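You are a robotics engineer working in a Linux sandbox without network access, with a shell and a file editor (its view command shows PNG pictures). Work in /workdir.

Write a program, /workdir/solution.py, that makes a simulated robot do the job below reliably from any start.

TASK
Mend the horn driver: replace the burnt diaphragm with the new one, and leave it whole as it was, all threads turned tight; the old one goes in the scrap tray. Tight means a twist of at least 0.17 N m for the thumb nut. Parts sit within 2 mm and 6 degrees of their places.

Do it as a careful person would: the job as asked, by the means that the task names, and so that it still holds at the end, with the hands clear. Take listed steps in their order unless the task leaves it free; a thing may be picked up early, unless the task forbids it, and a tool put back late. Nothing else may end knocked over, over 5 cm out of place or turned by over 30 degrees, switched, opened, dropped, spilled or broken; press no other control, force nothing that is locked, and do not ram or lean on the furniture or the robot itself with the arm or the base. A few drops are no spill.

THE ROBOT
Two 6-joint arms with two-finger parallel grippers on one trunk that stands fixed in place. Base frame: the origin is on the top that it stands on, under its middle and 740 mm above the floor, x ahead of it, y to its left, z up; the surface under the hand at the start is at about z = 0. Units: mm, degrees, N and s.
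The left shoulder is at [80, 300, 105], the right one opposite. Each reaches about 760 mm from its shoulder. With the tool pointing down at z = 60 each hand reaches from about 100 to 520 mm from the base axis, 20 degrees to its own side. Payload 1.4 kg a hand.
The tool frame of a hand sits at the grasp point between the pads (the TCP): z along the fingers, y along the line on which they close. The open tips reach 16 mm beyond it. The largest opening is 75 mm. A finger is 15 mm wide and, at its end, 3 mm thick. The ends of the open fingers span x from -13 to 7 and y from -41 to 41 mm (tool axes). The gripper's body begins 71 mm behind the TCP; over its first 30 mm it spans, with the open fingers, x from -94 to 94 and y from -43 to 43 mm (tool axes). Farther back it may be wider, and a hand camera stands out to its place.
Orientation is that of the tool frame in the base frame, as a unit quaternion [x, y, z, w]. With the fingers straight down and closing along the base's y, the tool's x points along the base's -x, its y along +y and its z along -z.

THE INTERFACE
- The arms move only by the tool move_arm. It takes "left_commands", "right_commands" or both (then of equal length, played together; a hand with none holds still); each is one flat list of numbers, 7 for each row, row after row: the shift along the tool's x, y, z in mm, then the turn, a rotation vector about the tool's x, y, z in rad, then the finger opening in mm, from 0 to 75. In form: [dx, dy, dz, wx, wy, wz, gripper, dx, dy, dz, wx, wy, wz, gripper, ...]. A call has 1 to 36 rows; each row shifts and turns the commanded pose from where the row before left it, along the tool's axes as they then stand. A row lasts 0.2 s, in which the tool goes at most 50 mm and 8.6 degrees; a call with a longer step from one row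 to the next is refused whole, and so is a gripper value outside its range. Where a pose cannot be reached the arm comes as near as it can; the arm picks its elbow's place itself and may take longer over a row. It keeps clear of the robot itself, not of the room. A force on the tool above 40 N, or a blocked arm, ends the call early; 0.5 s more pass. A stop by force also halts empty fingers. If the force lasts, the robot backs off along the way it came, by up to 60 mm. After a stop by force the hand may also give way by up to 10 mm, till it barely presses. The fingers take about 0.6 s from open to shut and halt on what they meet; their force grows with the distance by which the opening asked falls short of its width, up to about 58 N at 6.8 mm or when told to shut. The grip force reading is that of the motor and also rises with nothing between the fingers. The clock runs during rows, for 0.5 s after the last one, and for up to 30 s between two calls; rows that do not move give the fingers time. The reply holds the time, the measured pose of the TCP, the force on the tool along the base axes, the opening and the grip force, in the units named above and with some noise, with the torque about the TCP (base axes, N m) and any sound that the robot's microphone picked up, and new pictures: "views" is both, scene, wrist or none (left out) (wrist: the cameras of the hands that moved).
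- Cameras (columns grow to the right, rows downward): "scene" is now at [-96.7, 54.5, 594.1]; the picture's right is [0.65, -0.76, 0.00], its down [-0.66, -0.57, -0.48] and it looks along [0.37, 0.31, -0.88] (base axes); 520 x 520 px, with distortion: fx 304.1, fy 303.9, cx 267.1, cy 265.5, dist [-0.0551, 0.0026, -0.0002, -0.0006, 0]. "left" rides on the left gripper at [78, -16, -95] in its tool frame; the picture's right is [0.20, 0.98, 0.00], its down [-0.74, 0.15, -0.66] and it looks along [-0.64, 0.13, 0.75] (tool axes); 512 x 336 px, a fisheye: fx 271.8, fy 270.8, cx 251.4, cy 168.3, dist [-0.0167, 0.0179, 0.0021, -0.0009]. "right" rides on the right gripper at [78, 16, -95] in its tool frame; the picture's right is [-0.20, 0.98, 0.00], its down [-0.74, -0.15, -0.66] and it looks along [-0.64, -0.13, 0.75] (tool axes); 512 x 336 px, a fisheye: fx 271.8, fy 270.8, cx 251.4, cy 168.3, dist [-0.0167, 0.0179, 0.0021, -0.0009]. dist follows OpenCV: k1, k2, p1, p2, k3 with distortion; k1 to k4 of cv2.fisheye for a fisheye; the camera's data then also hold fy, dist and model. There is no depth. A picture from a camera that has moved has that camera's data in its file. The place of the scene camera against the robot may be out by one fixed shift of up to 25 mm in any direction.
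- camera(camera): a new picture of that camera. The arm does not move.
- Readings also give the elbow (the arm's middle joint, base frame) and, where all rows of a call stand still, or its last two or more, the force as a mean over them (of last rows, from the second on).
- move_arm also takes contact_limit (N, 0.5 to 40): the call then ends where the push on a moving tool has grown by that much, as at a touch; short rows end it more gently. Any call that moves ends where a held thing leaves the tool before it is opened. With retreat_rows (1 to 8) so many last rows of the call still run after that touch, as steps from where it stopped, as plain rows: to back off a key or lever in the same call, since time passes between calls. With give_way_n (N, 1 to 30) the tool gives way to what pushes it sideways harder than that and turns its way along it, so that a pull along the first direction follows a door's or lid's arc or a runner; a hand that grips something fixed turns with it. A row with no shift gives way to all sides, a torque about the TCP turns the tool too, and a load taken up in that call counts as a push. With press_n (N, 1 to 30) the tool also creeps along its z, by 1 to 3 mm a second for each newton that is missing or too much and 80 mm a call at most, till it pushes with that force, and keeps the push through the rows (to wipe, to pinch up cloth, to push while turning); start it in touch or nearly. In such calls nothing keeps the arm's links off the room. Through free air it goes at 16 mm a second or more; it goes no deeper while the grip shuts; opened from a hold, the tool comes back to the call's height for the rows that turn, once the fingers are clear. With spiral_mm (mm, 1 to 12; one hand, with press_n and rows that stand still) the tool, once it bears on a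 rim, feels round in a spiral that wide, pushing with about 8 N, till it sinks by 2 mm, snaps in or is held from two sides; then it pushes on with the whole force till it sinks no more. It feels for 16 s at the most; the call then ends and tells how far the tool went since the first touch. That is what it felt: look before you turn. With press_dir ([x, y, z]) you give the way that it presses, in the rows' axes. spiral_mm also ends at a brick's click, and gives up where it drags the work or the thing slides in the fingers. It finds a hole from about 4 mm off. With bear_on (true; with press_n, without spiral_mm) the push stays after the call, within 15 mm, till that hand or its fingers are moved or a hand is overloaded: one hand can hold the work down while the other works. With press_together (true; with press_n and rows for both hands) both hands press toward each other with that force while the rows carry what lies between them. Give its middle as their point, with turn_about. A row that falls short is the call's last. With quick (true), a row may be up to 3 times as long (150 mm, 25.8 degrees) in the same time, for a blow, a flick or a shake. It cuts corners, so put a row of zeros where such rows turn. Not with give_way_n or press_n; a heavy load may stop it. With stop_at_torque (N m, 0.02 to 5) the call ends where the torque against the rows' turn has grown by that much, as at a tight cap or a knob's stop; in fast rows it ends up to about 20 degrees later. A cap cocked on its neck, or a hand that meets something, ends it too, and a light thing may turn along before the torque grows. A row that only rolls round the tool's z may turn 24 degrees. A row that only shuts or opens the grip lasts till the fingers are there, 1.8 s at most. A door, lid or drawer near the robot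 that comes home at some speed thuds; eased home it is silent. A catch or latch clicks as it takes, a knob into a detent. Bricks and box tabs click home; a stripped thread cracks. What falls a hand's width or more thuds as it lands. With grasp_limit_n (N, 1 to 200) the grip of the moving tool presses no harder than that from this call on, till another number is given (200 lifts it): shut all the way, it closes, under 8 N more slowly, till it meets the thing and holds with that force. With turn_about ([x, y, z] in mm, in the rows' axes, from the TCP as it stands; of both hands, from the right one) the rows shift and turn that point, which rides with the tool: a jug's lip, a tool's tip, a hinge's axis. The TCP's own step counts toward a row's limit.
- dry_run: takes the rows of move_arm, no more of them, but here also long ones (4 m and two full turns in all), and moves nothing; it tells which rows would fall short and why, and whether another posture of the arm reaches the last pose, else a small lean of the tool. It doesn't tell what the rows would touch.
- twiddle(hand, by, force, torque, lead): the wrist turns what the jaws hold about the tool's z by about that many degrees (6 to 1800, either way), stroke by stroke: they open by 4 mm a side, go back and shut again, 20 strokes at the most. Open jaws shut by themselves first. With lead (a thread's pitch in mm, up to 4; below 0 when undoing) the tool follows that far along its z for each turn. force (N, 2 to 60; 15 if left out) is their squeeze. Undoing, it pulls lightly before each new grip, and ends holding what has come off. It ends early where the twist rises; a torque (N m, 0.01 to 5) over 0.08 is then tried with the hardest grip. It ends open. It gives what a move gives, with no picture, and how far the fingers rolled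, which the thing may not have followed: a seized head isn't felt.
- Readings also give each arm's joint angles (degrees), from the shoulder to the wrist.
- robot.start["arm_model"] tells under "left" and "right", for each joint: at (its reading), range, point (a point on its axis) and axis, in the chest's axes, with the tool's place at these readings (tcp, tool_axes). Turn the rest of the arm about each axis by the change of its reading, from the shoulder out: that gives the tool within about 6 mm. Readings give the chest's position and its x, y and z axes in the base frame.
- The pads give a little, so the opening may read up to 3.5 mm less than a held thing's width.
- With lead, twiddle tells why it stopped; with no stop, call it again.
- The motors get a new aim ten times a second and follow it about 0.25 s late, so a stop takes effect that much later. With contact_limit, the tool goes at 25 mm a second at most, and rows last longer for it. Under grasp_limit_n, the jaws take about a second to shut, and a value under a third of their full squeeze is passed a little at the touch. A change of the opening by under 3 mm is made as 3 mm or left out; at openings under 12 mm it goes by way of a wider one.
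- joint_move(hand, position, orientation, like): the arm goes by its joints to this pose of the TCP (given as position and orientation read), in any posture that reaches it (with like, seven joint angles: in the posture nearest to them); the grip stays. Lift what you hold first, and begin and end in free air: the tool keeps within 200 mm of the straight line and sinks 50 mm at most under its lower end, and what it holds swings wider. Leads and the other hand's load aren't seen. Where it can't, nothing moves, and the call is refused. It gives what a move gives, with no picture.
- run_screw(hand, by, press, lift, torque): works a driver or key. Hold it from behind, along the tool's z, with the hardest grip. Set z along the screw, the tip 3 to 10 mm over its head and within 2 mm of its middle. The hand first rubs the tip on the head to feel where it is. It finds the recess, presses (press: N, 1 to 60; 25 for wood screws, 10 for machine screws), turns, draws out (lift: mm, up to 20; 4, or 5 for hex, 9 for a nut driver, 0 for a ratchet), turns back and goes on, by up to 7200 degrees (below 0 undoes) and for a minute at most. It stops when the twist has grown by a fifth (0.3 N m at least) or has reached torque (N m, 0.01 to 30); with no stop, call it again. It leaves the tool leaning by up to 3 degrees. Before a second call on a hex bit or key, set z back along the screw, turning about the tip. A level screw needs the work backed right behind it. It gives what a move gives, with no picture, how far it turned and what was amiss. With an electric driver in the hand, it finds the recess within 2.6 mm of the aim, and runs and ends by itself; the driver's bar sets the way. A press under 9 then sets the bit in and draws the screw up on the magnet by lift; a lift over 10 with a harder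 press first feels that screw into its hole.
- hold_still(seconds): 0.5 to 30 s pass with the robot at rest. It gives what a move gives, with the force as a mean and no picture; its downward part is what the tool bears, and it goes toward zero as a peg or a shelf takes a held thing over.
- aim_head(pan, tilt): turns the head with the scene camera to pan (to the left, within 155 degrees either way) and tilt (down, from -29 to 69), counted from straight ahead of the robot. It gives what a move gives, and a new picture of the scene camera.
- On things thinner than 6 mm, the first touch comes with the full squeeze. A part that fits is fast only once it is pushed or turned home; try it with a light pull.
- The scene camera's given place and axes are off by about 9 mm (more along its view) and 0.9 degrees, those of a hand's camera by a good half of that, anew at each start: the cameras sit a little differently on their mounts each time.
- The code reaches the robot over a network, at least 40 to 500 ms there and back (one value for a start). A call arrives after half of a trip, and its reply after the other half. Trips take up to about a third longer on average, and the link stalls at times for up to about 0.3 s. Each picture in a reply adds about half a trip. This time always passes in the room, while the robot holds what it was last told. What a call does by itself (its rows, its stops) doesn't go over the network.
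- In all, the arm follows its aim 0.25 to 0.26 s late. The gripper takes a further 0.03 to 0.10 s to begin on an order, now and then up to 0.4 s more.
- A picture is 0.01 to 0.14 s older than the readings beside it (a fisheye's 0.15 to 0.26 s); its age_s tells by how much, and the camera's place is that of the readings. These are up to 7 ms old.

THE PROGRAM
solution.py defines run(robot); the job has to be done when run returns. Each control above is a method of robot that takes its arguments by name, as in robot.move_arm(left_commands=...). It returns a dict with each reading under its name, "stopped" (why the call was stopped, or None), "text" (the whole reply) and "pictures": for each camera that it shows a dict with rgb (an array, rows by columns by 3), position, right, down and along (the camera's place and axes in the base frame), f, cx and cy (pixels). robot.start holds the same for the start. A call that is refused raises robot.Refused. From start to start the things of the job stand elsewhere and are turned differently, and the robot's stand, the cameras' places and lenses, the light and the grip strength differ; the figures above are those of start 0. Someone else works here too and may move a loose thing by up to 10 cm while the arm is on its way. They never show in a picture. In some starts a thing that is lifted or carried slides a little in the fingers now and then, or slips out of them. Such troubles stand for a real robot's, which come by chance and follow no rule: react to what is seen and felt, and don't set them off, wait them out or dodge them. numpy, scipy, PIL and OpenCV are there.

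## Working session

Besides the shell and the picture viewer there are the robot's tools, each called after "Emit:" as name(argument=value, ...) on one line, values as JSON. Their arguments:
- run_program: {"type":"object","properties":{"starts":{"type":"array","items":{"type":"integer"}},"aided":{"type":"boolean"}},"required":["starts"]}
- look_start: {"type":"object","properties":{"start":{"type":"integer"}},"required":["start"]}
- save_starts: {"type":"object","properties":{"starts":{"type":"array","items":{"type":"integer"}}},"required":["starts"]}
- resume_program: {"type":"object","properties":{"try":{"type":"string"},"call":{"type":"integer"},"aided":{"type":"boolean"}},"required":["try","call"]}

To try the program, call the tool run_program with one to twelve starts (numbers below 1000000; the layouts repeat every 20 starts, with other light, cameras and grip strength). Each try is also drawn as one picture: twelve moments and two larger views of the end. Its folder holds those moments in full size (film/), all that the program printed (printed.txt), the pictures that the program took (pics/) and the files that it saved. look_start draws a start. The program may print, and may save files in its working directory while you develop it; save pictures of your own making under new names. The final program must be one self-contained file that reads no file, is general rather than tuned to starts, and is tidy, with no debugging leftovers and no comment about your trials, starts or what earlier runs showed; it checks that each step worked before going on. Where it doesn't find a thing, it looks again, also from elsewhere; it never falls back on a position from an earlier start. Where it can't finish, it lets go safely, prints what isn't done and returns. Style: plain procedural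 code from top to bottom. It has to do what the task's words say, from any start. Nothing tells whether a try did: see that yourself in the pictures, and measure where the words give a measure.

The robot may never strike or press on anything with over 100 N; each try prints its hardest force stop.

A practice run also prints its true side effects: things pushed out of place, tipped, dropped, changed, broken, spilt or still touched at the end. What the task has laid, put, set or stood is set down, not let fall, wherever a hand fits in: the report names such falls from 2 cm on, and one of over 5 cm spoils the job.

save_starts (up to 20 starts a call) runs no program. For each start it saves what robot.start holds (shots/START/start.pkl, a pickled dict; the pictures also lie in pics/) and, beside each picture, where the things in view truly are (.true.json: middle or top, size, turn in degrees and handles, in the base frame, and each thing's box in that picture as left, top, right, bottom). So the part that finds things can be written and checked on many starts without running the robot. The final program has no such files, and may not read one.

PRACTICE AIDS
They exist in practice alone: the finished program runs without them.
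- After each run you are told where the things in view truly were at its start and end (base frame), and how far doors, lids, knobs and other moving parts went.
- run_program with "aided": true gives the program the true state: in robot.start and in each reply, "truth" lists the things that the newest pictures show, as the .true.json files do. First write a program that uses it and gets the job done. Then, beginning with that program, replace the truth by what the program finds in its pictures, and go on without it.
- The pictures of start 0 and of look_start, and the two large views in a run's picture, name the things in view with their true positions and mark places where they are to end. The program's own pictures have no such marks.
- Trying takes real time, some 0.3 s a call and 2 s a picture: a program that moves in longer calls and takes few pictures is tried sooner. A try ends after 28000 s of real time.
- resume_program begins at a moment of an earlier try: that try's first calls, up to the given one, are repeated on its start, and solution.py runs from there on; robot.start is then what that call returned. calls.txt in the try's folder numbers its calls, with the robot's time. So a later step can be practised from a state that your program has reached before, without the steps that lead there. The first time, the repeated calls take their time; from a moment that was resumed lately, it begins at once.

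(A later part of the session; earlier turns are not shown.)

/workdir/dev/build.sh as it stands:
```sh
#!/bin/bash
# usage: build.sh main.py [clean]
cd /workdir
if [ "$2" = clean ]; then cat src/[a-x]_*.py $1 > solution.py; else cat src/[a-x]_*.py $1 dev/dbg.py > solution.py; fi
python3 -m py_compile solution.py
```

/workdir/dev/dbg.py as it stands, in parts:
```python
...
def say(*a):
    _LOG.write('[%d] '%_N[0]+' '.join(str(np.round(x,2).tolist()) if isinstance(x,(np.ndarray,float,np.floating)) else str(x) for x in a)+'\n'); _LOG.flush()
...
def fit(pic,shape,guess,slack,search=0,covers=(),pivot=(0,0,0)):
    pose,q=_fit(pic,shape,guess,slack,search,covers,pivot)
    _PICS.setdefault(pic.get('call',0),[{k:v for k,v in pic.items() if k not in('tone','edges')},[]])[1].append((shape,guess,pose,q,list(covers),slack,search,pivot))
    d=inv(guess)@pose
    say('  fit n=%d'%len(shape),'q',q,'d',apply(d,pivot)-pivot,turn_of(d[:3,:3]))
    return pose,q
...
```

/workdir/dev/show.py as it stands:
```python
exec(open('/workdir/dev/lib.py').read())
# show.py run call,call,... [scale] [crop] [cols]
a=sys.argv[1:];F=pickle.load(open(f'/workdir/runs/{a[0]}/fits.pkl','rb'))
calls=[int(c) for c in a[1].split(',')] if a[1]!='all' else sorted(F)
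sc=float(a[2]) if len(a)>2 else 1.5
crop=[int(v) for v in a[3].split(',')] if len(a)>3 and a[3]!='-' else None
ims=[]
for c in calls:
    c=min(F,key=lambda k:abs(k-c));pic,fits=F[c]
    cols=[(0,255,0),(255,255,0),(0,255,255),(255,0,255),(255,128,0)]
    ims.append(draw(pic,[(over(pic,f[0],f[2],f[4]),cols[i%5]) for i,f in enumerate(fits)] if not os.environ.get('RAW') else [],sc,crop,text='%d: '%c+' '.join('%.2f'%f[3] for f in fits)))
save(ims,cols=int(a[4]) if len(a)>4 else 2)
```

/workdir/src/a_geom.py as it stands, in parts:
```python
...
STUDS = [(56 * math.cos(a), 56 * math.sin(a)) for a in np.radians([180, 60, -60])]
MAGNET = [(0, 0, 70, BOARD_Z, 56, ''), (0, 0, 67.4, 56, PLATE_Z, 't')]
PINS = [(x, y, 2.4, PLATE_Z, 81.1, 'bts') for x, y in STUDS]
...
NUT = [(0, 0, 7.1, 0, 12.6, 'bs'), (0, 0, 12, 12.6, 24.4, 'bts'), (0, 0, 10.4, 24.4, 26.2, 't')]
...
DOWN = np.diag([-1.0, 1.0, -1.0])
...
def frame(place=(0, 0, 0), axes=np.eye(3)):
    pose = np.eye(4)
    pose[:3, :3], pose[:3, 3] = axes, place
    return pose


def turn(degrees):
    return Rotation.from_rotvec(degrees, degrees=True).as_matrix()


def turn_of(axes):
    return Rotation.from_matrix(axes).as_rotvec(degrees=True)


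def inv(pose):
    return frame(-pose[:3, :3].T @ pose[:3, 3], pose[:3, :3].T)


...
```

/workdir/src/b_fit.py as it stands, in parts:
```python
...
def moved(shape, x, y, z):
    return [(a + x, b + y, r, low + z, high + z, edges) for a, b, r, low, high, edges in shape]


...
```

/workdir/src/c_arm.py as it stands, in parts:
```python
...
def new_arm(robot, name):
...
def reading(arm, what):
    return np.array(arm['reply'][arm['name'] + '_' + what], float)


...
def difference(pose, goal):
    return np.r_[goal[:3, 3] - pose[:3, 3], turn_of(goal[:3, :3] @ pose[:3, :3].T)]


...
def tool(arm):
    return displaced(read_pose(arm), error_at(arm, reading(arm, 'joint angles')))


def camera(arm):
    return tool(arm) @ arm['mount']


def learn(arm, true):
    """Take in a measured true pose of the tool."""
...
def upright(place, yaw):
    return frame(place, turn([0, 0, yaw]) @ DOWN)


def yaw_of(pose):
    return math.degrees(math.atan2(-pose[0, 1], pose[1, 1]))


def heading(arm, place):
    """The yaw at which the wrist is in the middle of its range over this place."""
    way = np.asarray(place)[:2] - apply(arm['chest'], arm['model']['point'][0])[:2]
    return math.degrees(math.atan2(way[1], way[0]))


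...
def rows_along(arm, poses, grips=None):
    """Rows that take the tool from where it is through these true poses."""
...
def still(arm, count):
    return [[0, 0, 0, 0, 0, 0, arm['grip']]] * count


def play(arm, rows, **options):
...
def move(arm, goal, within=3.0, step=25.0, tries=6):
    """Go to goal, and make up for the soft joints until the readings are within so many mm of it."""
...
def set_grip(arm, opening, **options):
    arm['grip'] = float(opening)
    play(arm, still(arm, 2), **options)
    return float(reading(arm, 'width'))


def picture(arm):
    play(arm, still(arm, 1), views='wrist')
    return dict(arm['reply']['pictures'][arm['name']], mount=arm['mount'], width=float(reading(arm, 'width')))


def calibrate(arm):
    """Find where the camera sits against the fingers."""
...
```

View /workdir/pics/a.png

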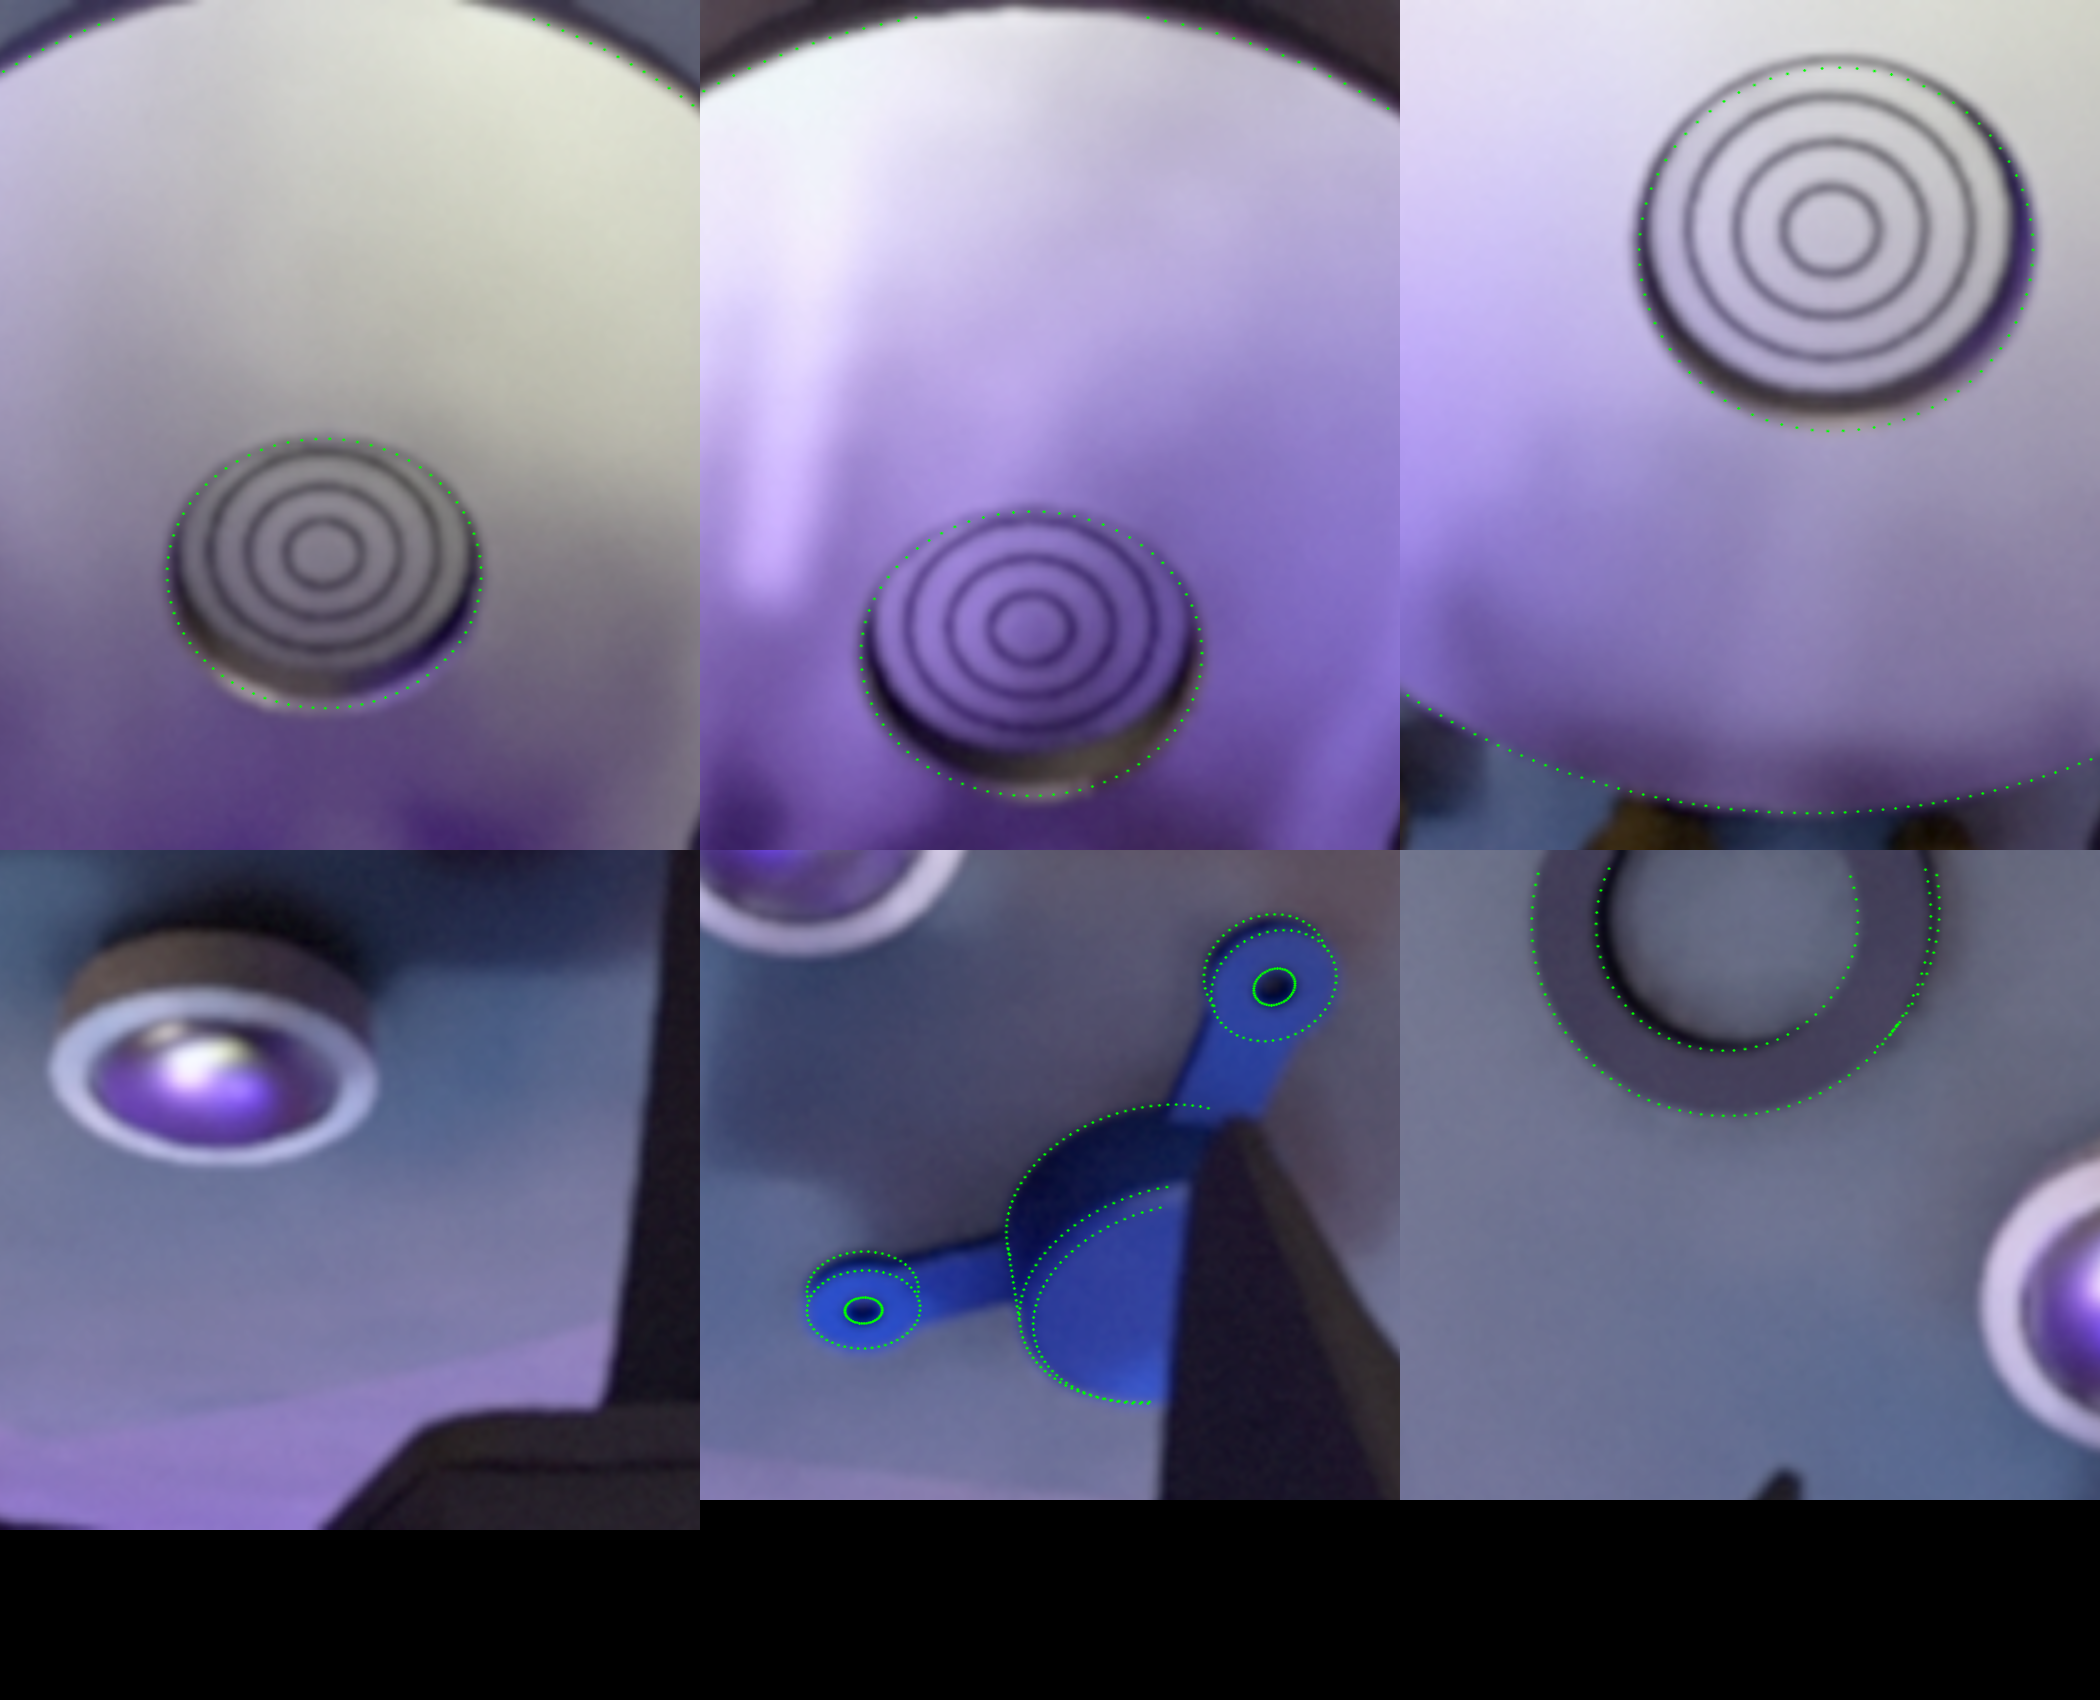

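```bash
cd /workdir; tail -1 runs/009_start4/calls.txt
cat > dev/e4.py <<'E'

NEW=[(0, 0, 17.5, 0, 6, ''), (0, 0, 22.6, 6.6, 15.5, 'bts'), (0, 0, 17.2, 15.5, 16.6, 't')]
CAP=CAP+[(x,y,3.4,4.9,5,'t') for x,y in STUDS]
def look(arm,D,shape,search=0,pic=None):
    pic=pic or picture(arm);covers=[]
    if arm['held']:
        sh,H=arm['held']
        P,q=fit(pic,sh,inv(arm['mount'])@H,[2,2,2,2,2,2],6,pivot=(0,0,15))
        if q>.5: arm['held']=sh,arm['mount']@P
        covers=[(sh,P)];H=arm['held'][1];say('held',H[:3,3],turn_of(DOWN@H[:3,:3]))
    if shape:
        pose,q=fit(pic,shape,inv(camera(arm))@D,[8,8,8,3,3,3] if search>20 else [3,3,3,1,1,1],search,covers,pivot=(0,0,80))
        if q>.45: learn(arm,D@inv(pose)@inv(arm['mount']))
        say('look',tool(arm)[:3,3]-D[:3,3],turn_of(tool(arm)[:3,:3]@DOWN@turn([0,0,-yaw_of(tool(arm))])),yaw_of(tool(arm)),q)
    return pic
def spot(arm,sh,P,search,slack):
    pic=picture(arm);C=camera(arm)
    Q,q=fit(pic,sh,inv(C)@P,slack,search,pivot=(0,0,15));Q=C@Q;say('spot',Q[:3,3],turn_of(Q[:3,:3]),q)
    return Q
def take(arm,sh,P,h,yaw,opening,force):
    arm['grip']=opening
    move(arm,upright([*P[:2,3],128],yaw),6);P=spot(arm,sh,P,25,[8,8,2,1,1,3])
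    move(arm,upright(P[:3,3]+[0,0,h+22],yaw),3);P=spot(arm,sh,P,10,[4,4,2,1,1,2])
    move(arm,upright(P[:3,3]+[0,0,h],yaw),1.2);P=spot(arm,sh,P,6,[3,3,2,1,1,2])
    set_grip(arm,0,grasp_limit_n=force);arm['held']=sh,inv(tool(arm))@P;look(arm,None,None)
    move(arm,upright([*P[:2,3],128],yaw),6);look(arm,None,None)
def insert(arm,D,shape,goal,lead,opening):
    def T(z): return frame([0,0,z])@goal@inv(arm['held'][1])
    def E(): return difference(goal,tool(arm)@arm['held'][1])
    up=T(0);up[2,3]=128;move(arm,up,5);look(arm,D,shape,15)
    move(arm,T(lead+10),2);look(arm,D,shape,8)
    move(arm,T(lead+3),.7,tries=8);look(arm,D,shape,0);say('E',E())
    for k in range(16):
        z=E()[2]
        play(arm,rows_along(arm,[T(z-1.5)]));say('E',E(),reading(arm,'wrist_force'))
        if reading(arm,'wrist_force')[2]>5: break
    look(arm,D,shape,0);say('E',E())
    play(arm,[[0,0,-3,0,0,0,0]]);set_grip(arm,opening);arm['held']=None
def arc(s,z0,z1,a0,a1):
    n=math.ceil(abs(a1-a0)/23.5)
    return [upright([s[0],s[1],z0+(z1-z0)*k/n],a0+(a1-a0)*k/n) for k in range(1,n+1)]
def run(robot):
    c=np.array([285.,305,0]);D=frame(c)
    arm=new_arm(robot,'left');arm['mount'][:3,3]=[76.11,-18.71,-89.91];arm['offsets'][6]=-5
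    move(arm,upright([287,85,125],-40),6);move(arm,upright(c+[0,0,125],0),6)
    say(calibrate(arm),arm['mount'][:3,3])
    bare=MAGNET+PINS
    look(arm,D,bare,45);look(arm,D,bare,15)
    take(arm,NEW,frame([287,85,16],turn([0,0,-40])),24,-40,60.,8)
    insert(arm,D,bare,frame(c+[0,0,62]),6,56)
    now=bare+moved(NEW,0,0,62);look(arm,D,now)
    move(arm,upright(c+[0,0,128],0),6)
    take(arm,CAP,frame([359,167,16]),24,0,72.,20)
    insert(arm,D,now,frame(c+[0,0,68]),16,70)
    now=bare+moved(CAP,0,0,68);look(arm,D,now)
    move(arm,upright(c+[0,0,128],0),6)
    s=c+[*STUDS[1],0];y=heading(arm,s)
    take(arm,NUT,frame([400,304,16],turn([0,0,0])),27,0,40.,20)
    insert(arm,D,now,frame(s+[0,0,79],turn([0,0,y])),2,40)
    look(arm,D,now+moved(NUT,*STUDS[1],79))
E
dev/build.sh dev/e4.py
```

```text
225 406.3 s move_arm
```

Emit:
resume_program(try="009_start4", call=225, aided=true)

```text
start 4: the program ran to its end; ended at 559 s after 142 calls; force stops 0; side effects: none; picture: runs/010_start4/film.png
truly, at the start (base frame, mm): new diaphragm middle [287.0, 85.0, 27.0], turned -7.0 degrees; driver back cap middle [271.0, 305.0, 80.0], turned -90.0 degrees; thumb nut middle [229.0, 305.0, 86.0], turned -90.0 degrees; thumb nut middle [313.0, 257.0, 86.0], turned -90.0 degrees; thumb nut middle [313.0, 353.0, 86.0], turned -90.0 degrees; scrap tray inside top [255.0, 460.0, 20.0], turned -90.0 degrees; yellow patch lead middle [370.0, -300.0, 3.0]; horn driver magnet middle [285.0, 305.0, 49.0], turned -90.0 degrees; yellow patch plug middle [413.0, -194.0, 7.0], turned 0.0 degrees; driver board middle [315.0, 210.0, 12.0], turned -90.0 degrees; yellow patch plug middle [327.0, -194.0, 7.0], turned 0.0 degrees; blue patch plug middle [288.0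, -194.0, 7.0], turned 0.0 degrees; blue patch lead middle [245.0, -300.0, 3.0]; driver leaflet middle [579.0, 446.0, 133.0], turned -90.0 degrees; scrap tray middle [255.0, 460.0, 29.0], turned -90.0 degrees; blue patch plug middle [202.0, -194.0, 7.0], turned 0.0 degrees
truly, at the end (base frame, mm): driver back cap middle [270.0, 306.0, 80.0], turned -90.0 degrees; thumb nut middle [399.0, 253.0, 29.0], turned -92.0 degrees; thumb nut middle [398.0, 352.0, 29.0], turned -56.0 degrees; thumb nut middle [313.0, 353.0, 92.0], turned -70.0 degrees; burnt diaphragm middle [252.0, 458.0, 31.0], turned -90.0 degrees; scrap tray inside top [255.0, 460.0, 20.0], turned -90.0 degrees; horn driver magnet middle [285.0, 305.0, 49.0], turned -90.0 degrees; yellow patch lead middle [370.0, -300.0, 3.0]; scrap tray middle [255.0, 460.0, 29.0], turned -90.0 degrees; yellow patch plug middle [413.0, -194.0, 7.0], turned 0.0 degrees; yellow patch plug middle [327.0, -194.0, 7.0], turned 0.0 degrees; driver board middle [315.0, 210.0, 12.0], turned -90.0 degrees; blue patch plug middle [288.0, -194.0, 7.0], turned 0.0 degrees; blue patch lead middle [245.0, -300.0, 3.0]; blue patch plug middle [202.0, -194.0, 7.0], turned 0.0 degrees; driver leaflet middle [579.0, 446.0, 133.0], turned -90.0 degrees
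```

```bash
cd /workdir; grep -v "  \. \|  fit\|truth" runs/010_start4/log.txt | cut -c1-150; grep "truth" runs/010_start4/log.txt | grep -c .; grep -n "grasp_limit" runs/010_start4/log.txt | cut -c1-200
```

```text
[7] True [76.0, -18.78, -89.75]
[8] look [-0.46, -7.26, 128.69] [-1.02, -2.02, 0.02] 10.4 0.85
[9] look [0.68, -7.73, 128.71] [-0.71, -1.28, 0.01] 10.73 0.84
[11] spot [295.5, 82.6, 17.82] [0.04, 0.01, -40.0] 0.93
[14] spot [296.61, 83.52, 18.24] [-0.02, 0.29, -40.0] 0.94
[16] spot [296.56, 83.62, 18.1] [0.04, 0.19, -40.0] 0.9
[18] held [0.47, -0.16, 22.02] [-0.38, 0.31, 0.17]
[21] held [0.47, -0.32, 22.47] [-0.9, 1.0, 0.17]
[23] held [0.64, 0.06, 24.14] [-0.34, -0.19, 0.18]
[23] look [-0.74, -1.04, 130.93] [1.12, -1.42, -0.01] -0.01 0.87
[26] held [-0.12, -0.12, 25.62] [-1.05, -0.39, 0.18]
[26] look [0.45, 1.64, 101.68] [-0.19, 0.47, -0.0] -0.15 0.88
[35] held [-0.74, 0.04, 26.36] [-1.02, -0.89, 0.18]
[35] look [-0.11, 0.01, 95.69] [0.96, 0.43, 0.0] -0.22 0.84
[35] E [0.44, 0.49, 7.32, -0.07, -0.46, -0.04]
[36] E [0.37, -0.18, 7.32, 0.05, -0.45, -0.05] [0.3, 0.4, -0.2]
[37] E [0.46, 0.19, 7.23, -0.07, -0.45, -0.04] [0.3, -0.3, 0.9]
[38] E [0.06, -0.28, 6.81, 0.04, -0.22, -0.05] [-0.6, 0.4, -0.5]
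[39] E [0.36, -0.33, 6.3, -0.06, -0.23, -0.05] [-0.7, 0.8, 1.1]
[40] E [-0.1, -0.38, 5.07, 0.05, 0.12, -0.16] [-1.8, -0.1, 0.6]
[41] E [0.31, 0.36, 3.77, 0.05, 0.24, 0.07] [0.5, 0.9, 1.0]
[42] E [0.14, -0.05, 2.77, 0.05, 0.24, -0.04] [0.3, 0.3, 0.1]
[43] E [-0.1, -0.12, -0.53, -0.06, 0.12, -0.04] [1.5, 0.1, 2.9]
[44] E [-0.01, -0.11, -0.73, -0.06, 0.12, -0.04] [2.5, -0.3, 3.7]
[45] E [-0.0, -0.11, -0.82, -0.07, 0.12, -0.04] [2.5, 0.7, 4.9]
[46] E [0.1, 0.1, -0.9, -0.07, -0.12, 0.19] [2.5, 0.2, 5.8]
[47] held [-1.37, 0.28, 26.63] [-0.59, -1.23, 0.19]
[47] look [-0.87, -0.27, 87.57] [0.8, 0.6, 0.0] -0.16 0.84
[47] E [0.22, 0.38, -1.06, 0.21, -0.64, 0.02]
[50] look [-1.69, -0.34, 86.1] [0.83, 1.19, 0.01] -0.1 0.81
[55] spot [363.75, 167.09, 17.24] [-0.11, 0.11, 1.01] 0.79
[58] spot [364.95, 168.62, 16.79] [-0.06, 0.21, 1.02] 0.74
[61] spot [364.78, 168.83, 16.94] [-0.25, 0.49, 1.01] 0.69
[63] held [0.78, 0.18, 21.8] [-0.22, 0.45, 1.08]
[66] held [0.82, 0.15, 22.17] [-0.37, 0.84, 1.11]
[68] held [0.9, 0.1, 22.15] [-0.38, 0.9, 1.4]
[68] look [1.96, -1.44, 131.54] [0.73, -1.41, -0.01] -1.87 0.79
[70] held [0.85, 0.13, 22.19] [-0.27, 0.86, 1.41]
[70] look [-0.93, 0.09, 116.04] [-0.15, -1.08, 0.0] -1.51 0.88
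[78] held [0.75, 0.15, 22.1] [-0.21, 0.62, 1.32]
[78] look [0.43, -0.27, 109.58] [0.16, -1.23, -0.0] -1.09 0.89
[78] E [0.16, -0.04, 19.47, -0.04, -0.61, 0.22]
[79] E [0.0, 0.23, 19.37, -0.16, -0.5, 0.11] [-0.4, -0.9, 0.2]
[80] E [-0.29, 0.15, 18.75, -0.04, -0.27, -0.01] [-0.1, -0.5, 0.2]
[81] E [-0.42, -0.03, 16.92, -0.04, 0.3, -0.01] [-1.4, 1.0, -2.0]
[82] E [0.88, -0.06, 15.93, 0.07, 0.08, -0.12] [-0.4, 0.3, -0.6]
[83] E [0.18, -0.21, 14.83, -0.04, 0.07, -0.01] [1.7, 0.0, -0.5]
[84] E [-0.8, -0.02, 11.92, 0.07, 0.31, -0.01] [1.6, 0.3, 1.1]
[85] E [0.15, 0.62, 9.93, 0.07, 0.07, 0.11] [0.1, -1.0, -1.5]
[86] E [0.43, 0.23, 9.34, 0.07, -0.04, 0.11] [1.9, -0.4, 0.6]
[87] E [-0.42, -0.2, 6.63, 0.08, 0.07, -0.23] [1.9, 0.8, 1.1]
[88] E [-0.46, -0.54, 5.35, -0.04, -0.04, -0.24] [-1.6, 0.5, -0.9]
[89] E [-0.12, -0.14, 5.25, -0.04, -0.15, 0.11] [0.4, 0.8, -0.5]
[90] E [0.5, 0.6, 5.05, -0.04, -0.27, -0.01] [1.3, 0.0, 0.2]
[91] E [0.38, -0.13, 3.14, -0.04, -0.16, -0.01] [-1.7, -0.7, -1.3]
[92] E [0.79, -0.42, 2.74, 0.18, -0.15, -0.0] [1.3, 1.1, -0.6]
[93] E [0.09, 0.14, 0.64, -0.16, 0.07, 0.11] [-0.9, 0.5, 0.0]
[94] E [0.2, -0.19, 0.43, 0.07, 0.08, -0.01] [1.3, 0.5, 1.4]
[95] held [0.86, 0.18, 22.2] [-0.16, 0.97, 1.22]
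[95] look [0.1, -0.76, 90.74] [0.21, -0.49, -0.0] -1.15 0.91
[95] E [-0.56, -0.48, 0.53, 0.06, 0.48, 0.07]
[98] look [0.07, 0.09, 90.94] [-0.25, -0.57, 0.0] -1.13 0.73
[102] spot [399.77, 306.97, 16.32] [-0.04, -0.02, -0.0] 0.85
[106] spot [398.9, 309.11, 17.56] [-0.27, 0.39, -0.0] 0.72
[109] spot [398.68, 307.55, 18.15] [-0.39, 0.57, -0.0] 0.82
[111] held [-0.37, -0.63, 26.41] [-1.4, 0.63, 0.1]
[114] held [-1.16, -0.34, 27.71] [-1.63, 0.91, 0.1]
[116] held [-1.71, -0.07, 28.65] [-1.39, 1.01, 0.09]
[116] look [30.57, 43.83, 128.64] [1.57, -1.22, -0.02] 11.47 0.72
[118] held [-1.58, 0.3, 28.74] [-0.72, 1.44, 0.08]
[118] look [26.01, 47.92, 120.23] [1.51, -0.65, -0.01] 12.24 0.72
[127] held [-1.76, 0.48, 28.94] [-0.38, 1.41, 0.08]
[127] look [25.94, 47.22, 113.06] [0.72, -1.34, -0.01] 11.75 0.73
[127] E [0.25, -0.09, 5.19, 0.06, -0.04, -0.1]
[128] E [0.5, -0.09, 5.08, 0.08, -0.15, -0.09] [-0.2, -0.3, -0.5]
[129] E [1.72, 0.66, 4.43, 0.08, -0.38, 0.02] [-0.3, -0.9, -0.7]
[130] E [0.77, -0.02, 3.51, -0.03, -0.28, 0.02] [1.3, -0.4, 0.5]
[131] E [-0.31, 0.06, 2.37, -0.06, 0.06, 0.13] [1.8, -0.1, -0.6]
[132] E [0.27, 0.36, 0.06, 0.17, 0.08, 0.02] [0.6, 0.4, 0.1]
[133] E [0.99, 0.38, -1.22, 0.19, -0.15, -0.09] [1.8, 0.2, 2.0]
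[134] E [1.09, 0.38, -1.22, 0.19, -0.15, -0.09] [1.7, 0.2, 4.1]
[135] E [1.05, 0.19, -1.29, 0.18, -0.27, -0.1] [2.2, 0.4, 4.6]
[136] E [0.96, 0.54, -1.38, 0.07, -0.27, 0.13] [1.8, 0.0, 4.5]
[137] E [0.85, 0.39, -1.39, 0.19, -0.26, 0.02] [1.7, 0.0, 5.0]
[138] E [1.11, 0.4, -1.47, 0.19, -0.37, 0.02] [2.4, 0.2, 7.4]
[139] held [-1.02, 0.24, 29.13] [-0.41, 3.37, 0.07]
[139] look [26.35, 46.66, 107.95] [2.09, -1.34, -0.03] 12.22 0.76
[139] E [-0.03, -0.32, -0.11, 0.98, 1.86, 0.39]
[142] look [23.26, 46.15, 105.6] [1.92, -0.74, -0.02] 12.47 0.68
[142] real time 273.02
63
29:[17]   . move l 2 [0.0, 0.0, 0.0] {'grasp_limit_n': 8} t 429.6 [290.4, 88.9, 41.8] F [1.0, -0.4, 1.6] M [0.01, 0.0, 0.03] w 43.7 11.0 j [61.3, -2.3]  
134:[62]   . move l 2 [0.0, 0.0, 0.0] {'grasp_limit_n': 20} t 475.5 [359.3, 170.0, 39.7] F [-0.7, 0.9, 1.8] M [-0.09, -0.05, 0.01] w 53.6 16.0 j [61.9, 16.2]  
253:[110]   . move l 2 [0.0, 0.0, 0.0] {'grasp_limit_n': 20} t 525.5 [397.0, 306.4, 44.7] F [-2.2, 0.6, 1.8] M [-0.03, 0.0, 0.01] w 23.2 16.1 j [64.3, -5.4]  
```

```bash
cd /workdir; python3 - <<'E'
s=open('dev/e4.py').read()
s=s[:s.index('def run')]+'''
def run(robot):
    c=np.array([285.,305,0]);D=frame(c)
    arm=new_arm(robot,'left');arm['mount'][:3,3]=[76.0, -18.78, -89.75];arm['offsets'][6]=-5;arm['grip']=37.
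    now=MAGNET+PINS+moved(CAP,0,0,68)
    s=c+[*STUDS[1],0];y=heading(arm,s)
    look(arm,D,now,30);look(arm,D,now,10)
    def height(h):
        pic=picture(arm);G=inv(camera(arm))@frame(s+[0,0,73+h])
        P,q=fit(pic,NUT,G,[.5,.5,3,.5,.5,.1],8,pivot=(0,0,20));say('nut',(camera(arm)@P)[:3,3]-s,q)
    move(arm,upright(s+[0,0,124],y),3);move(arm,upright(s+[0,0,124],y+105),3);look(arm,D,now,15)
    h=6
    for i in range(14):
        move(arm,upright(s+[0,0,100+h],y+105),1.5,tries=3)
        if i%3==0: height(h)
        set_grip(arm,21)
        st=play(arm,rows_along(arm,arc(s,100+h,100+h-.58,y+105,y-105)),quick=True,stop_at_torque=.1);h=max(0,h-.58)
        say('stroke',i,st,reading(arm,'wrist_torque'),yaw_of(tool(arm)))
        if st and h<2: break
        set_grip(arm,37)
        play(arm,rows_along(arm,arc(s,100+h,100+h,yaw_of(tool(arm)),y+105)),quick=True)
    for f in (10,20,30,45,200):
        set_grip(arm,37);play(arm,rows_along(arm,arc(s,100,100,yaw_of(tool(arm)),y+40)),quick=True);move(arm,upright(s+[0,0,100],y+40),1,tries=3);height(0)
        set_grip(arm,0,grasp_limit_n=f)
        for k in range(9):
            play(arm,[[0,0,0,0,0,math.radians(3 if k<6 else 8),0]]+still(arm,0));say('tw',f,reading(arm,'finger_force'),reading(arm,'wrist_torque')[2],yaw_of(tool(arm)),[t['yaw'] for t in robot.truth if 'nut' in t['name'] and t['centre'][2]>70])
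'''
open('dev/e5.py','w').write(s)
E
dev/build.sh dev/e5.py
```

```text
(no output)
```

Emit:
resume_program(try="010_start4", call=367, aided=true)

```text
start 4: the program ran to its end; ended at 666 s after 69 calls; force stops 0; side effects: hd cap is still touched; hd nut2 is still touched; picture: runs/011_start4/film.png
truly, at the start (base frame, mm): new diaphragm middle [287.0, 85.0, 27.0], turned -7.0 degrees; driver back cap middle [271.0, 305.0, 80.0], turned -90.0 degrees; thumb nut middle [229.0, 305.0, 86.0], turned -90.0 degrees; thumb nut middle [313.0, 257.0, 86.0], turned -90.0 degrees; thumb nut middle [313.0, 353.0, 86.0], turned -90.0 degrees; scrap tray inside top [255.0, 460.0, 20.0], turned -90.0 degrees; yellow patch lead middle [370.0, -300.0, 3.0]; horn driver magnet middle [285.0, 305.0, 49.0], turned -90.0 degrees; yellow patch plug middle [413.0, -194.0, 7.0], turned 0.0 degrees; driver board middle [315.0, 210.0, 12.0], turned -90.0 degrees; yellow patch plug middle [327.0, -194.0, 7.0], turned 0.0 degrees; blue patch plug middle [288.0, -194.0, 7.0], turned 0.0 degrees; blue patch lead middle [245.0, -300.0, 3.0]; driver leaflet middle [579.0, 446.0, 133.0], turned -90.0 degrees; scrap tray middle [255.0, 460.0, 29.0], turned -90.0 degrees; blue patch plug middle [202.0, -194.0, 7.0], turned 0.0 degrees
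truly, at the end (base frame, mm): driver back cap middle [314.0, 322.0, 80.0], turned -8.0 degrees; thumb nut middle [399.0, 253.0, 29.0], turned -93.0 degrees; thumb nut middle [398.0, 352.0, 29.0], turned -56.0 degrees; thumb nut middle [270.0, 370.0, 90.0], turned -123.0 degrees; burnt diaphragm middle [252.0, 458.0, 31.0], turned -90.0 degrees; scrap tray inside top [255.0, 460.0, 20.0], turned -90.0 degrees; horn driver magnet middle [315.0, 336.0, 49.0], turned -8.0 degrees; yellow patch lead middle [370.0, -300.0, 3.0]; scrap tray middle [255.0, 460.0, 29.0], turned -90.0 degrees; yellow patch plug middle [413.0, -194.0, 7.0], turned 0.0 degrees; yellow patch plug middle [327.0, -194.0, 7.0], turned 0.0 degrees; driver board middle [315.0, 210.0, 12.0], turned -90.0 degrees; blue patch plug middle [288.0, -194.0, 7.0], turned 0.0 degrees; blue patch lead middle [245.0, -300.0, 3.0]; blue patch plug middle [202.0, -194.0, 7.0], turned 0.0 degrees; red patch plug middle [288.0, 614.0, 7.0], turned 180.0 degrees
Traceback (most recent call last):
  File "solution.py", line 575, in run
    try: _run(_Rob(robot))
         ~~~~^^^^^^^^^^^^^
  File "solution.py", line 528, in run
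    st=play(arm,rows_along(arm,arc(s,100+h,100+h-.58,y+105,y-105)),quick=True,stop_at_torque=.1);h=max(0,h-.58)
  File "solution.py", line 426, in play
    arm['reply'] = arm['robot'].move_arm(**{arm['name'] + '_commands': flat}, **options)
                   ~~~~~~~~~~~~~~~~~~~~~^^^^^^^^^^^^^^^^^^^^^^^^^^^^^^^^^^^^^^^^^^^^^^^^
  File "solution.py", line 549, in g
    r=f(*a,**k)
Refused: row 1 steps farther than a row can; nothing moved
```

```bash
cd /workdir; grep -v "  \. \|  fit\|truth" runs/011_start4/log.txt | cut -c1-200; grep -i "sound\|crack\|heard" runs/011_start4/log.txt | cut -c1-300
```

```text
[1] look [29.22, 41.65, 103.11] [0.46, -0.43, -0.0] 3.42 0.56
[2] look [29.14, 41.66, 103.05] [0.47, -0.43, -0.0] 3.45 0.55
[7] look [31.31, 57.63, 124.03] [-0.24, -0.23, -0.0] 117.19 0.59
[10] nut [0.24, 0.29, 80.0] 0.24
[12] stroke 0 None [-0.04, 0.09, 0.05] -93.35
[19] stroke 1 None [-0.08, 0.28, 0.03] -93.03
[25] stroke 2 None [-0.1, 0.27, 0.01] -93.5
[31] nut [0.1, -0.02, 76.6] 0.26
[33] stroke 3 None [-0.07, 0.27, 0.0] -93.67
[40] stroke 4 None [-0.02, -0.07, 0.04] -93.02
[47] stroke 5 None [0.02, -0.09, 0.04] -93.03
[53] nut [0.21, -0.3, 66.16] 0.29
[55] stroke 6 None [-0.01, -0.07, 0.05] -93.35
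[62] stroke 7 None [-0.12, 0.3, 0.03] -93.19
[68] Traceback (most recent call last):
  File "solution.py", line 575, in run
    try: _run(_Rob(robot))
         ~~~~^^^^^^^^^^^^^
  File "solution.py", line 528, in run
    st=play(arm,rows_along(arm,arc(s,100+h,100+h-.58,y+105,y-105)),quick=True,stop_at_torque=.1);h=max(0,h-.58)
  File "solution.py", line 426, in play
    arm['reply'] = arm['robot'].move_arm(**{arm['name'] + '_commands': flat}, **options)
                   ~~~~~~~~~~~~~~~~~~~~~^^^^^^^^^^^^^^^^^^^^^^^^^^^^^^^^^^^^^^^^^^^^^^^^
  File "solution.py", line 549, in g
    r=f(*a,**k)
           ~~~~~~~~~~~~^^
Refused: row 1 steps farther than a row can; nothing moved

[68] real time 386.77
```

```bash
cd /workdir; sed 's/j \[.*\]//' runs/011_start4/log.txt | cut -c1-190 | sed -n 1,48p; python3 dev/show.py 011_start4 1,7,10,31,53 1.3 60,0,460,260 3
```

```text
[1]   . move l 1 [0.0, 0.0, 0.0] {'views': 'wrist'} t 556.2 [305.1, 351.6, 104.2] F [1.6, 0.1, -0.2] M [0.06, 0.0, -0.01] w 37.2 0.1   
[1]   truth ['burnt d 252,458,31 t0 y-90', 'driver  270,305,80 t0 y-89', 'new dia 285,305,73 t0 y33', 'thumb n 313,354,92 t0 y-67', 'thumb n 398,352,29 t0 y-56', 'thumb n 399,253,29 t0 y-92'
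[1]   fit n=13 q 0.56 d [-11.42, 10.07, 1.27] [0.66, 1.09, -1.99]
[1] look [29.22, 41.65, 103.11] [0.46, -0.43, -0.0] 3.42 0.56
[2]   . move l 1 [0.0, 0.0, 0.0] {'views': 'wrist'} t 557.3 [305.0, 351.6, 104.2] F [0.9, -0.2, 0.3] M [0.03, 0.02, 0.01] w 37.2 0.1   
[2]   fit n=13 q 0.55 d [-0.05, 0.0, 0.06] [-0.0, -0.0, -0.03]
[2] look [29.14, 41.66, 103.05] [0.47, -0.43, -0.0] 3.45 0.55
[3]   . move l 2 [0.2, 7.1, -20.8]  t 558.5 [299.1, 357.0, 122.5] F [-1.2, -1.0, -1.2] M [0.06, -0.03, -0.03] w 37.2 0.0   
[4]   . move l 1 [-5.0, 0.1, -2.8]  t 559.3 [304.8, 358.2, 125.3] F [-0.8, 0.1, -0.6] M [0.03, -0.02, -0.01] w 37.2 0.0   
[5]   . move l 15 [-2.9, 0.5, 1.5]  t 563.0 [308.9, 361.8, 124.3] F [2.2, 0.5, 1.2] M [0.01, 0.01, -0.02] w 37.2 0.0   
[6]   . move l 1 [-0.8, 3.9, 0.6]  t 563.8 [304.7, 359.8, 124.0] F [2.4, 0.2, 1.5] M [0.0, -0.01, 0.0] w 37.2 0.0   
[7]   . move l 1 [0.0, 0.0, 0.0] {'views': 'wrist'} t 564.6 [304.7, 359.8, 123.9] F [0.8, 0.7, 0.3] M [0.02, 0.0, -0.02] w 37.2 0.0   
[7]   fit n=13 q 0.59 d [-4.07, -9.82, 0.26] [-0.1, 0.08, -0.27]
[7] look [31.31, 57.63, 124.03] [-0.24, -0.23, -0.0] 117.19 0.59
[8]   . move l 1 [6.7, 6.6, 18.1]  t 565.7 [300.4, 351.3, 105.5] F [1.2, 0.4, 0.1] M [-0.05, 0.05, -0.02] w 37.2 0.1   
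[9]   . move l 1 [1.3, -1.1, -0.4]  t 566.5 [301.5, 350.7, 105.5] F [2.8, 1.3, 0.6] M [0.0, -0.01, 0.01] w 37.2 0.1   
[10]   . move l 1 [0.0, 0.0, 0.0] {'views': 'wrist'} t 567.4 [301.5, 350.6, 105.4] F [1.7, 1.0, 0.1] M [-0.03, 0.01, 0.03] w 37.2 0.0   
[10]   fit n=3 q 0.24 d [0.24, 0.27, 1.0] [0.04, -0.02, 0.0]
[10] nut [0.24, 0.29, 80.0] 0.24
[11]   . move l 2 [0.0, 0.0, 0.0]  t 569.9 [305.6, 352.3, 105.2] F [2.1, 1.3, -0.3] M [-0.05, 0.03, 0.0] w 23.1 15.8   
[12]   . move l 9 [-3.2, 5.0, -1.4] {'quick': True, 'stop_at_torque': 0.1} t 572.8 [315.5, 346.1, 105.9] F [5.2, 0.5, -0.4] M [-0.04, 0.09, 0.05] w 23.2 16.7   
[12]   truth ['thumb n 313,354,91 t0 y82']
[12] stroke 0 None [-0.04, 0.09, 0.05] -93.35
[13]   . move l 2 [0.0, 0.0, 0.0]  t 574.2 [309.2, 347.0, 107.0] F [4.3, -0.6, 0.3] M [-0.07, 0.01, 0.02] w 37.4 1.0   
[14]   . move l 9 [8.2, -8.3, 1.7] {'quick': True} t 576.6 [297.9, 353.9, 106.7] F [2.0, -0.2, 0.2] M [-0.04, -0.05, -0.01] w 37.2 0.2   
[14]   truth ['thumb n 313,354,92 t0 y-165']
[15]   . move l 1 [4.8, -2.1, 1.3]  t 577.4 [297.3, 353.1, 104.5] F [1.2, 0.5, 1.0] M [-0.03, 0.05, -0.02] w 37.2 0.0   
[16]   . move l 1 [4.4, -2.9, -1.0]  t 578.2 [298.7, 350.8, 104.8] F [0.3, 0.1, -0.3] M [-0.04, 0.03, -0.02] w 37.2 0.0   
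[17]   . move l 1 [1.7, -2.8, -0.6]  t 579.1 [300.9, 349.9, 104.9] F [-0.9, -0.9, -0.1] M [0.04, 0.0, -0.03] w 37.2 0.1   
[18]   . move l 2 [0.0, 0.0, 0.0]  t 581.1 [305.6, 352.6, 105.1] F [0.4, -0.4, -0.6] M [0.0, 0.02, 0.0] w 23.1 16.3   
[19]   . move l 9 [-3.0, 5.2, -0.9] {'quick': True, 'stop_at_torque': 0.1} t 583.9 [315.9, 345.5, 105.8] F [5.1, -1.1, 1.6] M [-0.08, 0.28, 0.03] w 23.2 16.7   
[19]   truth ['thumb n 313,354,91 t0 y-17']
[19] stroke 1 None [-0.08, 0.28, 0.03] -93.03
[20]   . move l 2 [0.0, 0.0, 0.0]  t 585.2 [309.7, 348.0, 106.2] F [1.6, -1.4, 0.6] M [-0.06, 0.0, 0.01] w 37.2 0.2   
[20]   truth ['thumb n 313,354,91 t0 y-18']
[21]   . move l 9 [7.2, -8.7, 1.5] {'quick': True} t 587.7 [299.3, 352.1, 106.1] F [2.4, 0.6, 1.0] M [-0.04, -0.02, -0.04] w 37.2 0.0   
[21]   truth ['driver  270,304,80 t0 y-90', 'thumb n 313,354,91 t0 y73']
[22]   . move l 1 [2.5, -1.7, 1.3]  t 588.5 [298.5, 351.2, 104.8] F [1.5, -0.2, 0.4] M [-0.02, 0.03, -0.03] w 37.2 0.0   
[23]   . move l 1 [2.1, -2.8, -0.0]  t 589.3 [301.3, 351.3, 104.1] F [-0.1, 0.7, 0.5] M [-0.03, 0.02, -0.03] w 37.2 0.0   
[24]   . move l 2 [0.0, 0.0, 0.0]  t 591.9 [304.8, 353.4, 104.2] F [-0.2, 0.0, 0.0] M [0.02, -0.03, -0.02] w 22.8 15.9   
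[25]   . move l 9 [-1.9, 4.9, -1.2] {'quick': True, 'stop_at_torque': 0.1} t 595.1 [315.3, 345.0, 104.6] F [5.1, -1.3, 0.6] M [-0.1, 0.27, 0.01] w 23.1 17.6   
[25]   truth ['driver  271,305,80 t0 y-89', 'new dia 284,305,73 t0 y33', 'thumb n 313,354,91 t0 y-139', 'thumb n 398,352,29 t0 y-55']
[25] stroke 2 None [-0.1, 0.27, 0.01] -93.5
[26]   . move l 2 [0.0, 0.0, 0.0]  t 596.3 [309.1, 347.1, 105.1] F [1.9, -2.1, 0.3] M [-0.05, -0.01, -0.05] w 37.2 0.2   
[27]   . move l 9 [8.1, -8.2, 0.9] {'quick': True} t 598.8 [302.8, 346.4, 109.6] F [2.3, 0.6, 2.0] M [-0.02, -0.04, -0.02] w 37.1 0.0   
[27]   truth ['driver  271,304,80 t0 y-90', 'new dia 285,305,73 t0 y33', 'thumb n 313,354,91 t0 y-26']
[28]   . move l 1 [-4.2, -1.4, 5.5]  t 599.6 [294.5, 358.4, 104.4] F [-0.8, -0.2, 1.2] M [-0.04, -0.02, 0.01] w 37.1 0.1   
[29]   . move l 1 [10.4, -2.6, -0.4]  t 600.4 [298.3, 353.0, 102.1] F [-0.3, -0.8, 1.7] M [0.0, 0.05, 0.04] w 37.1 0.0   
```

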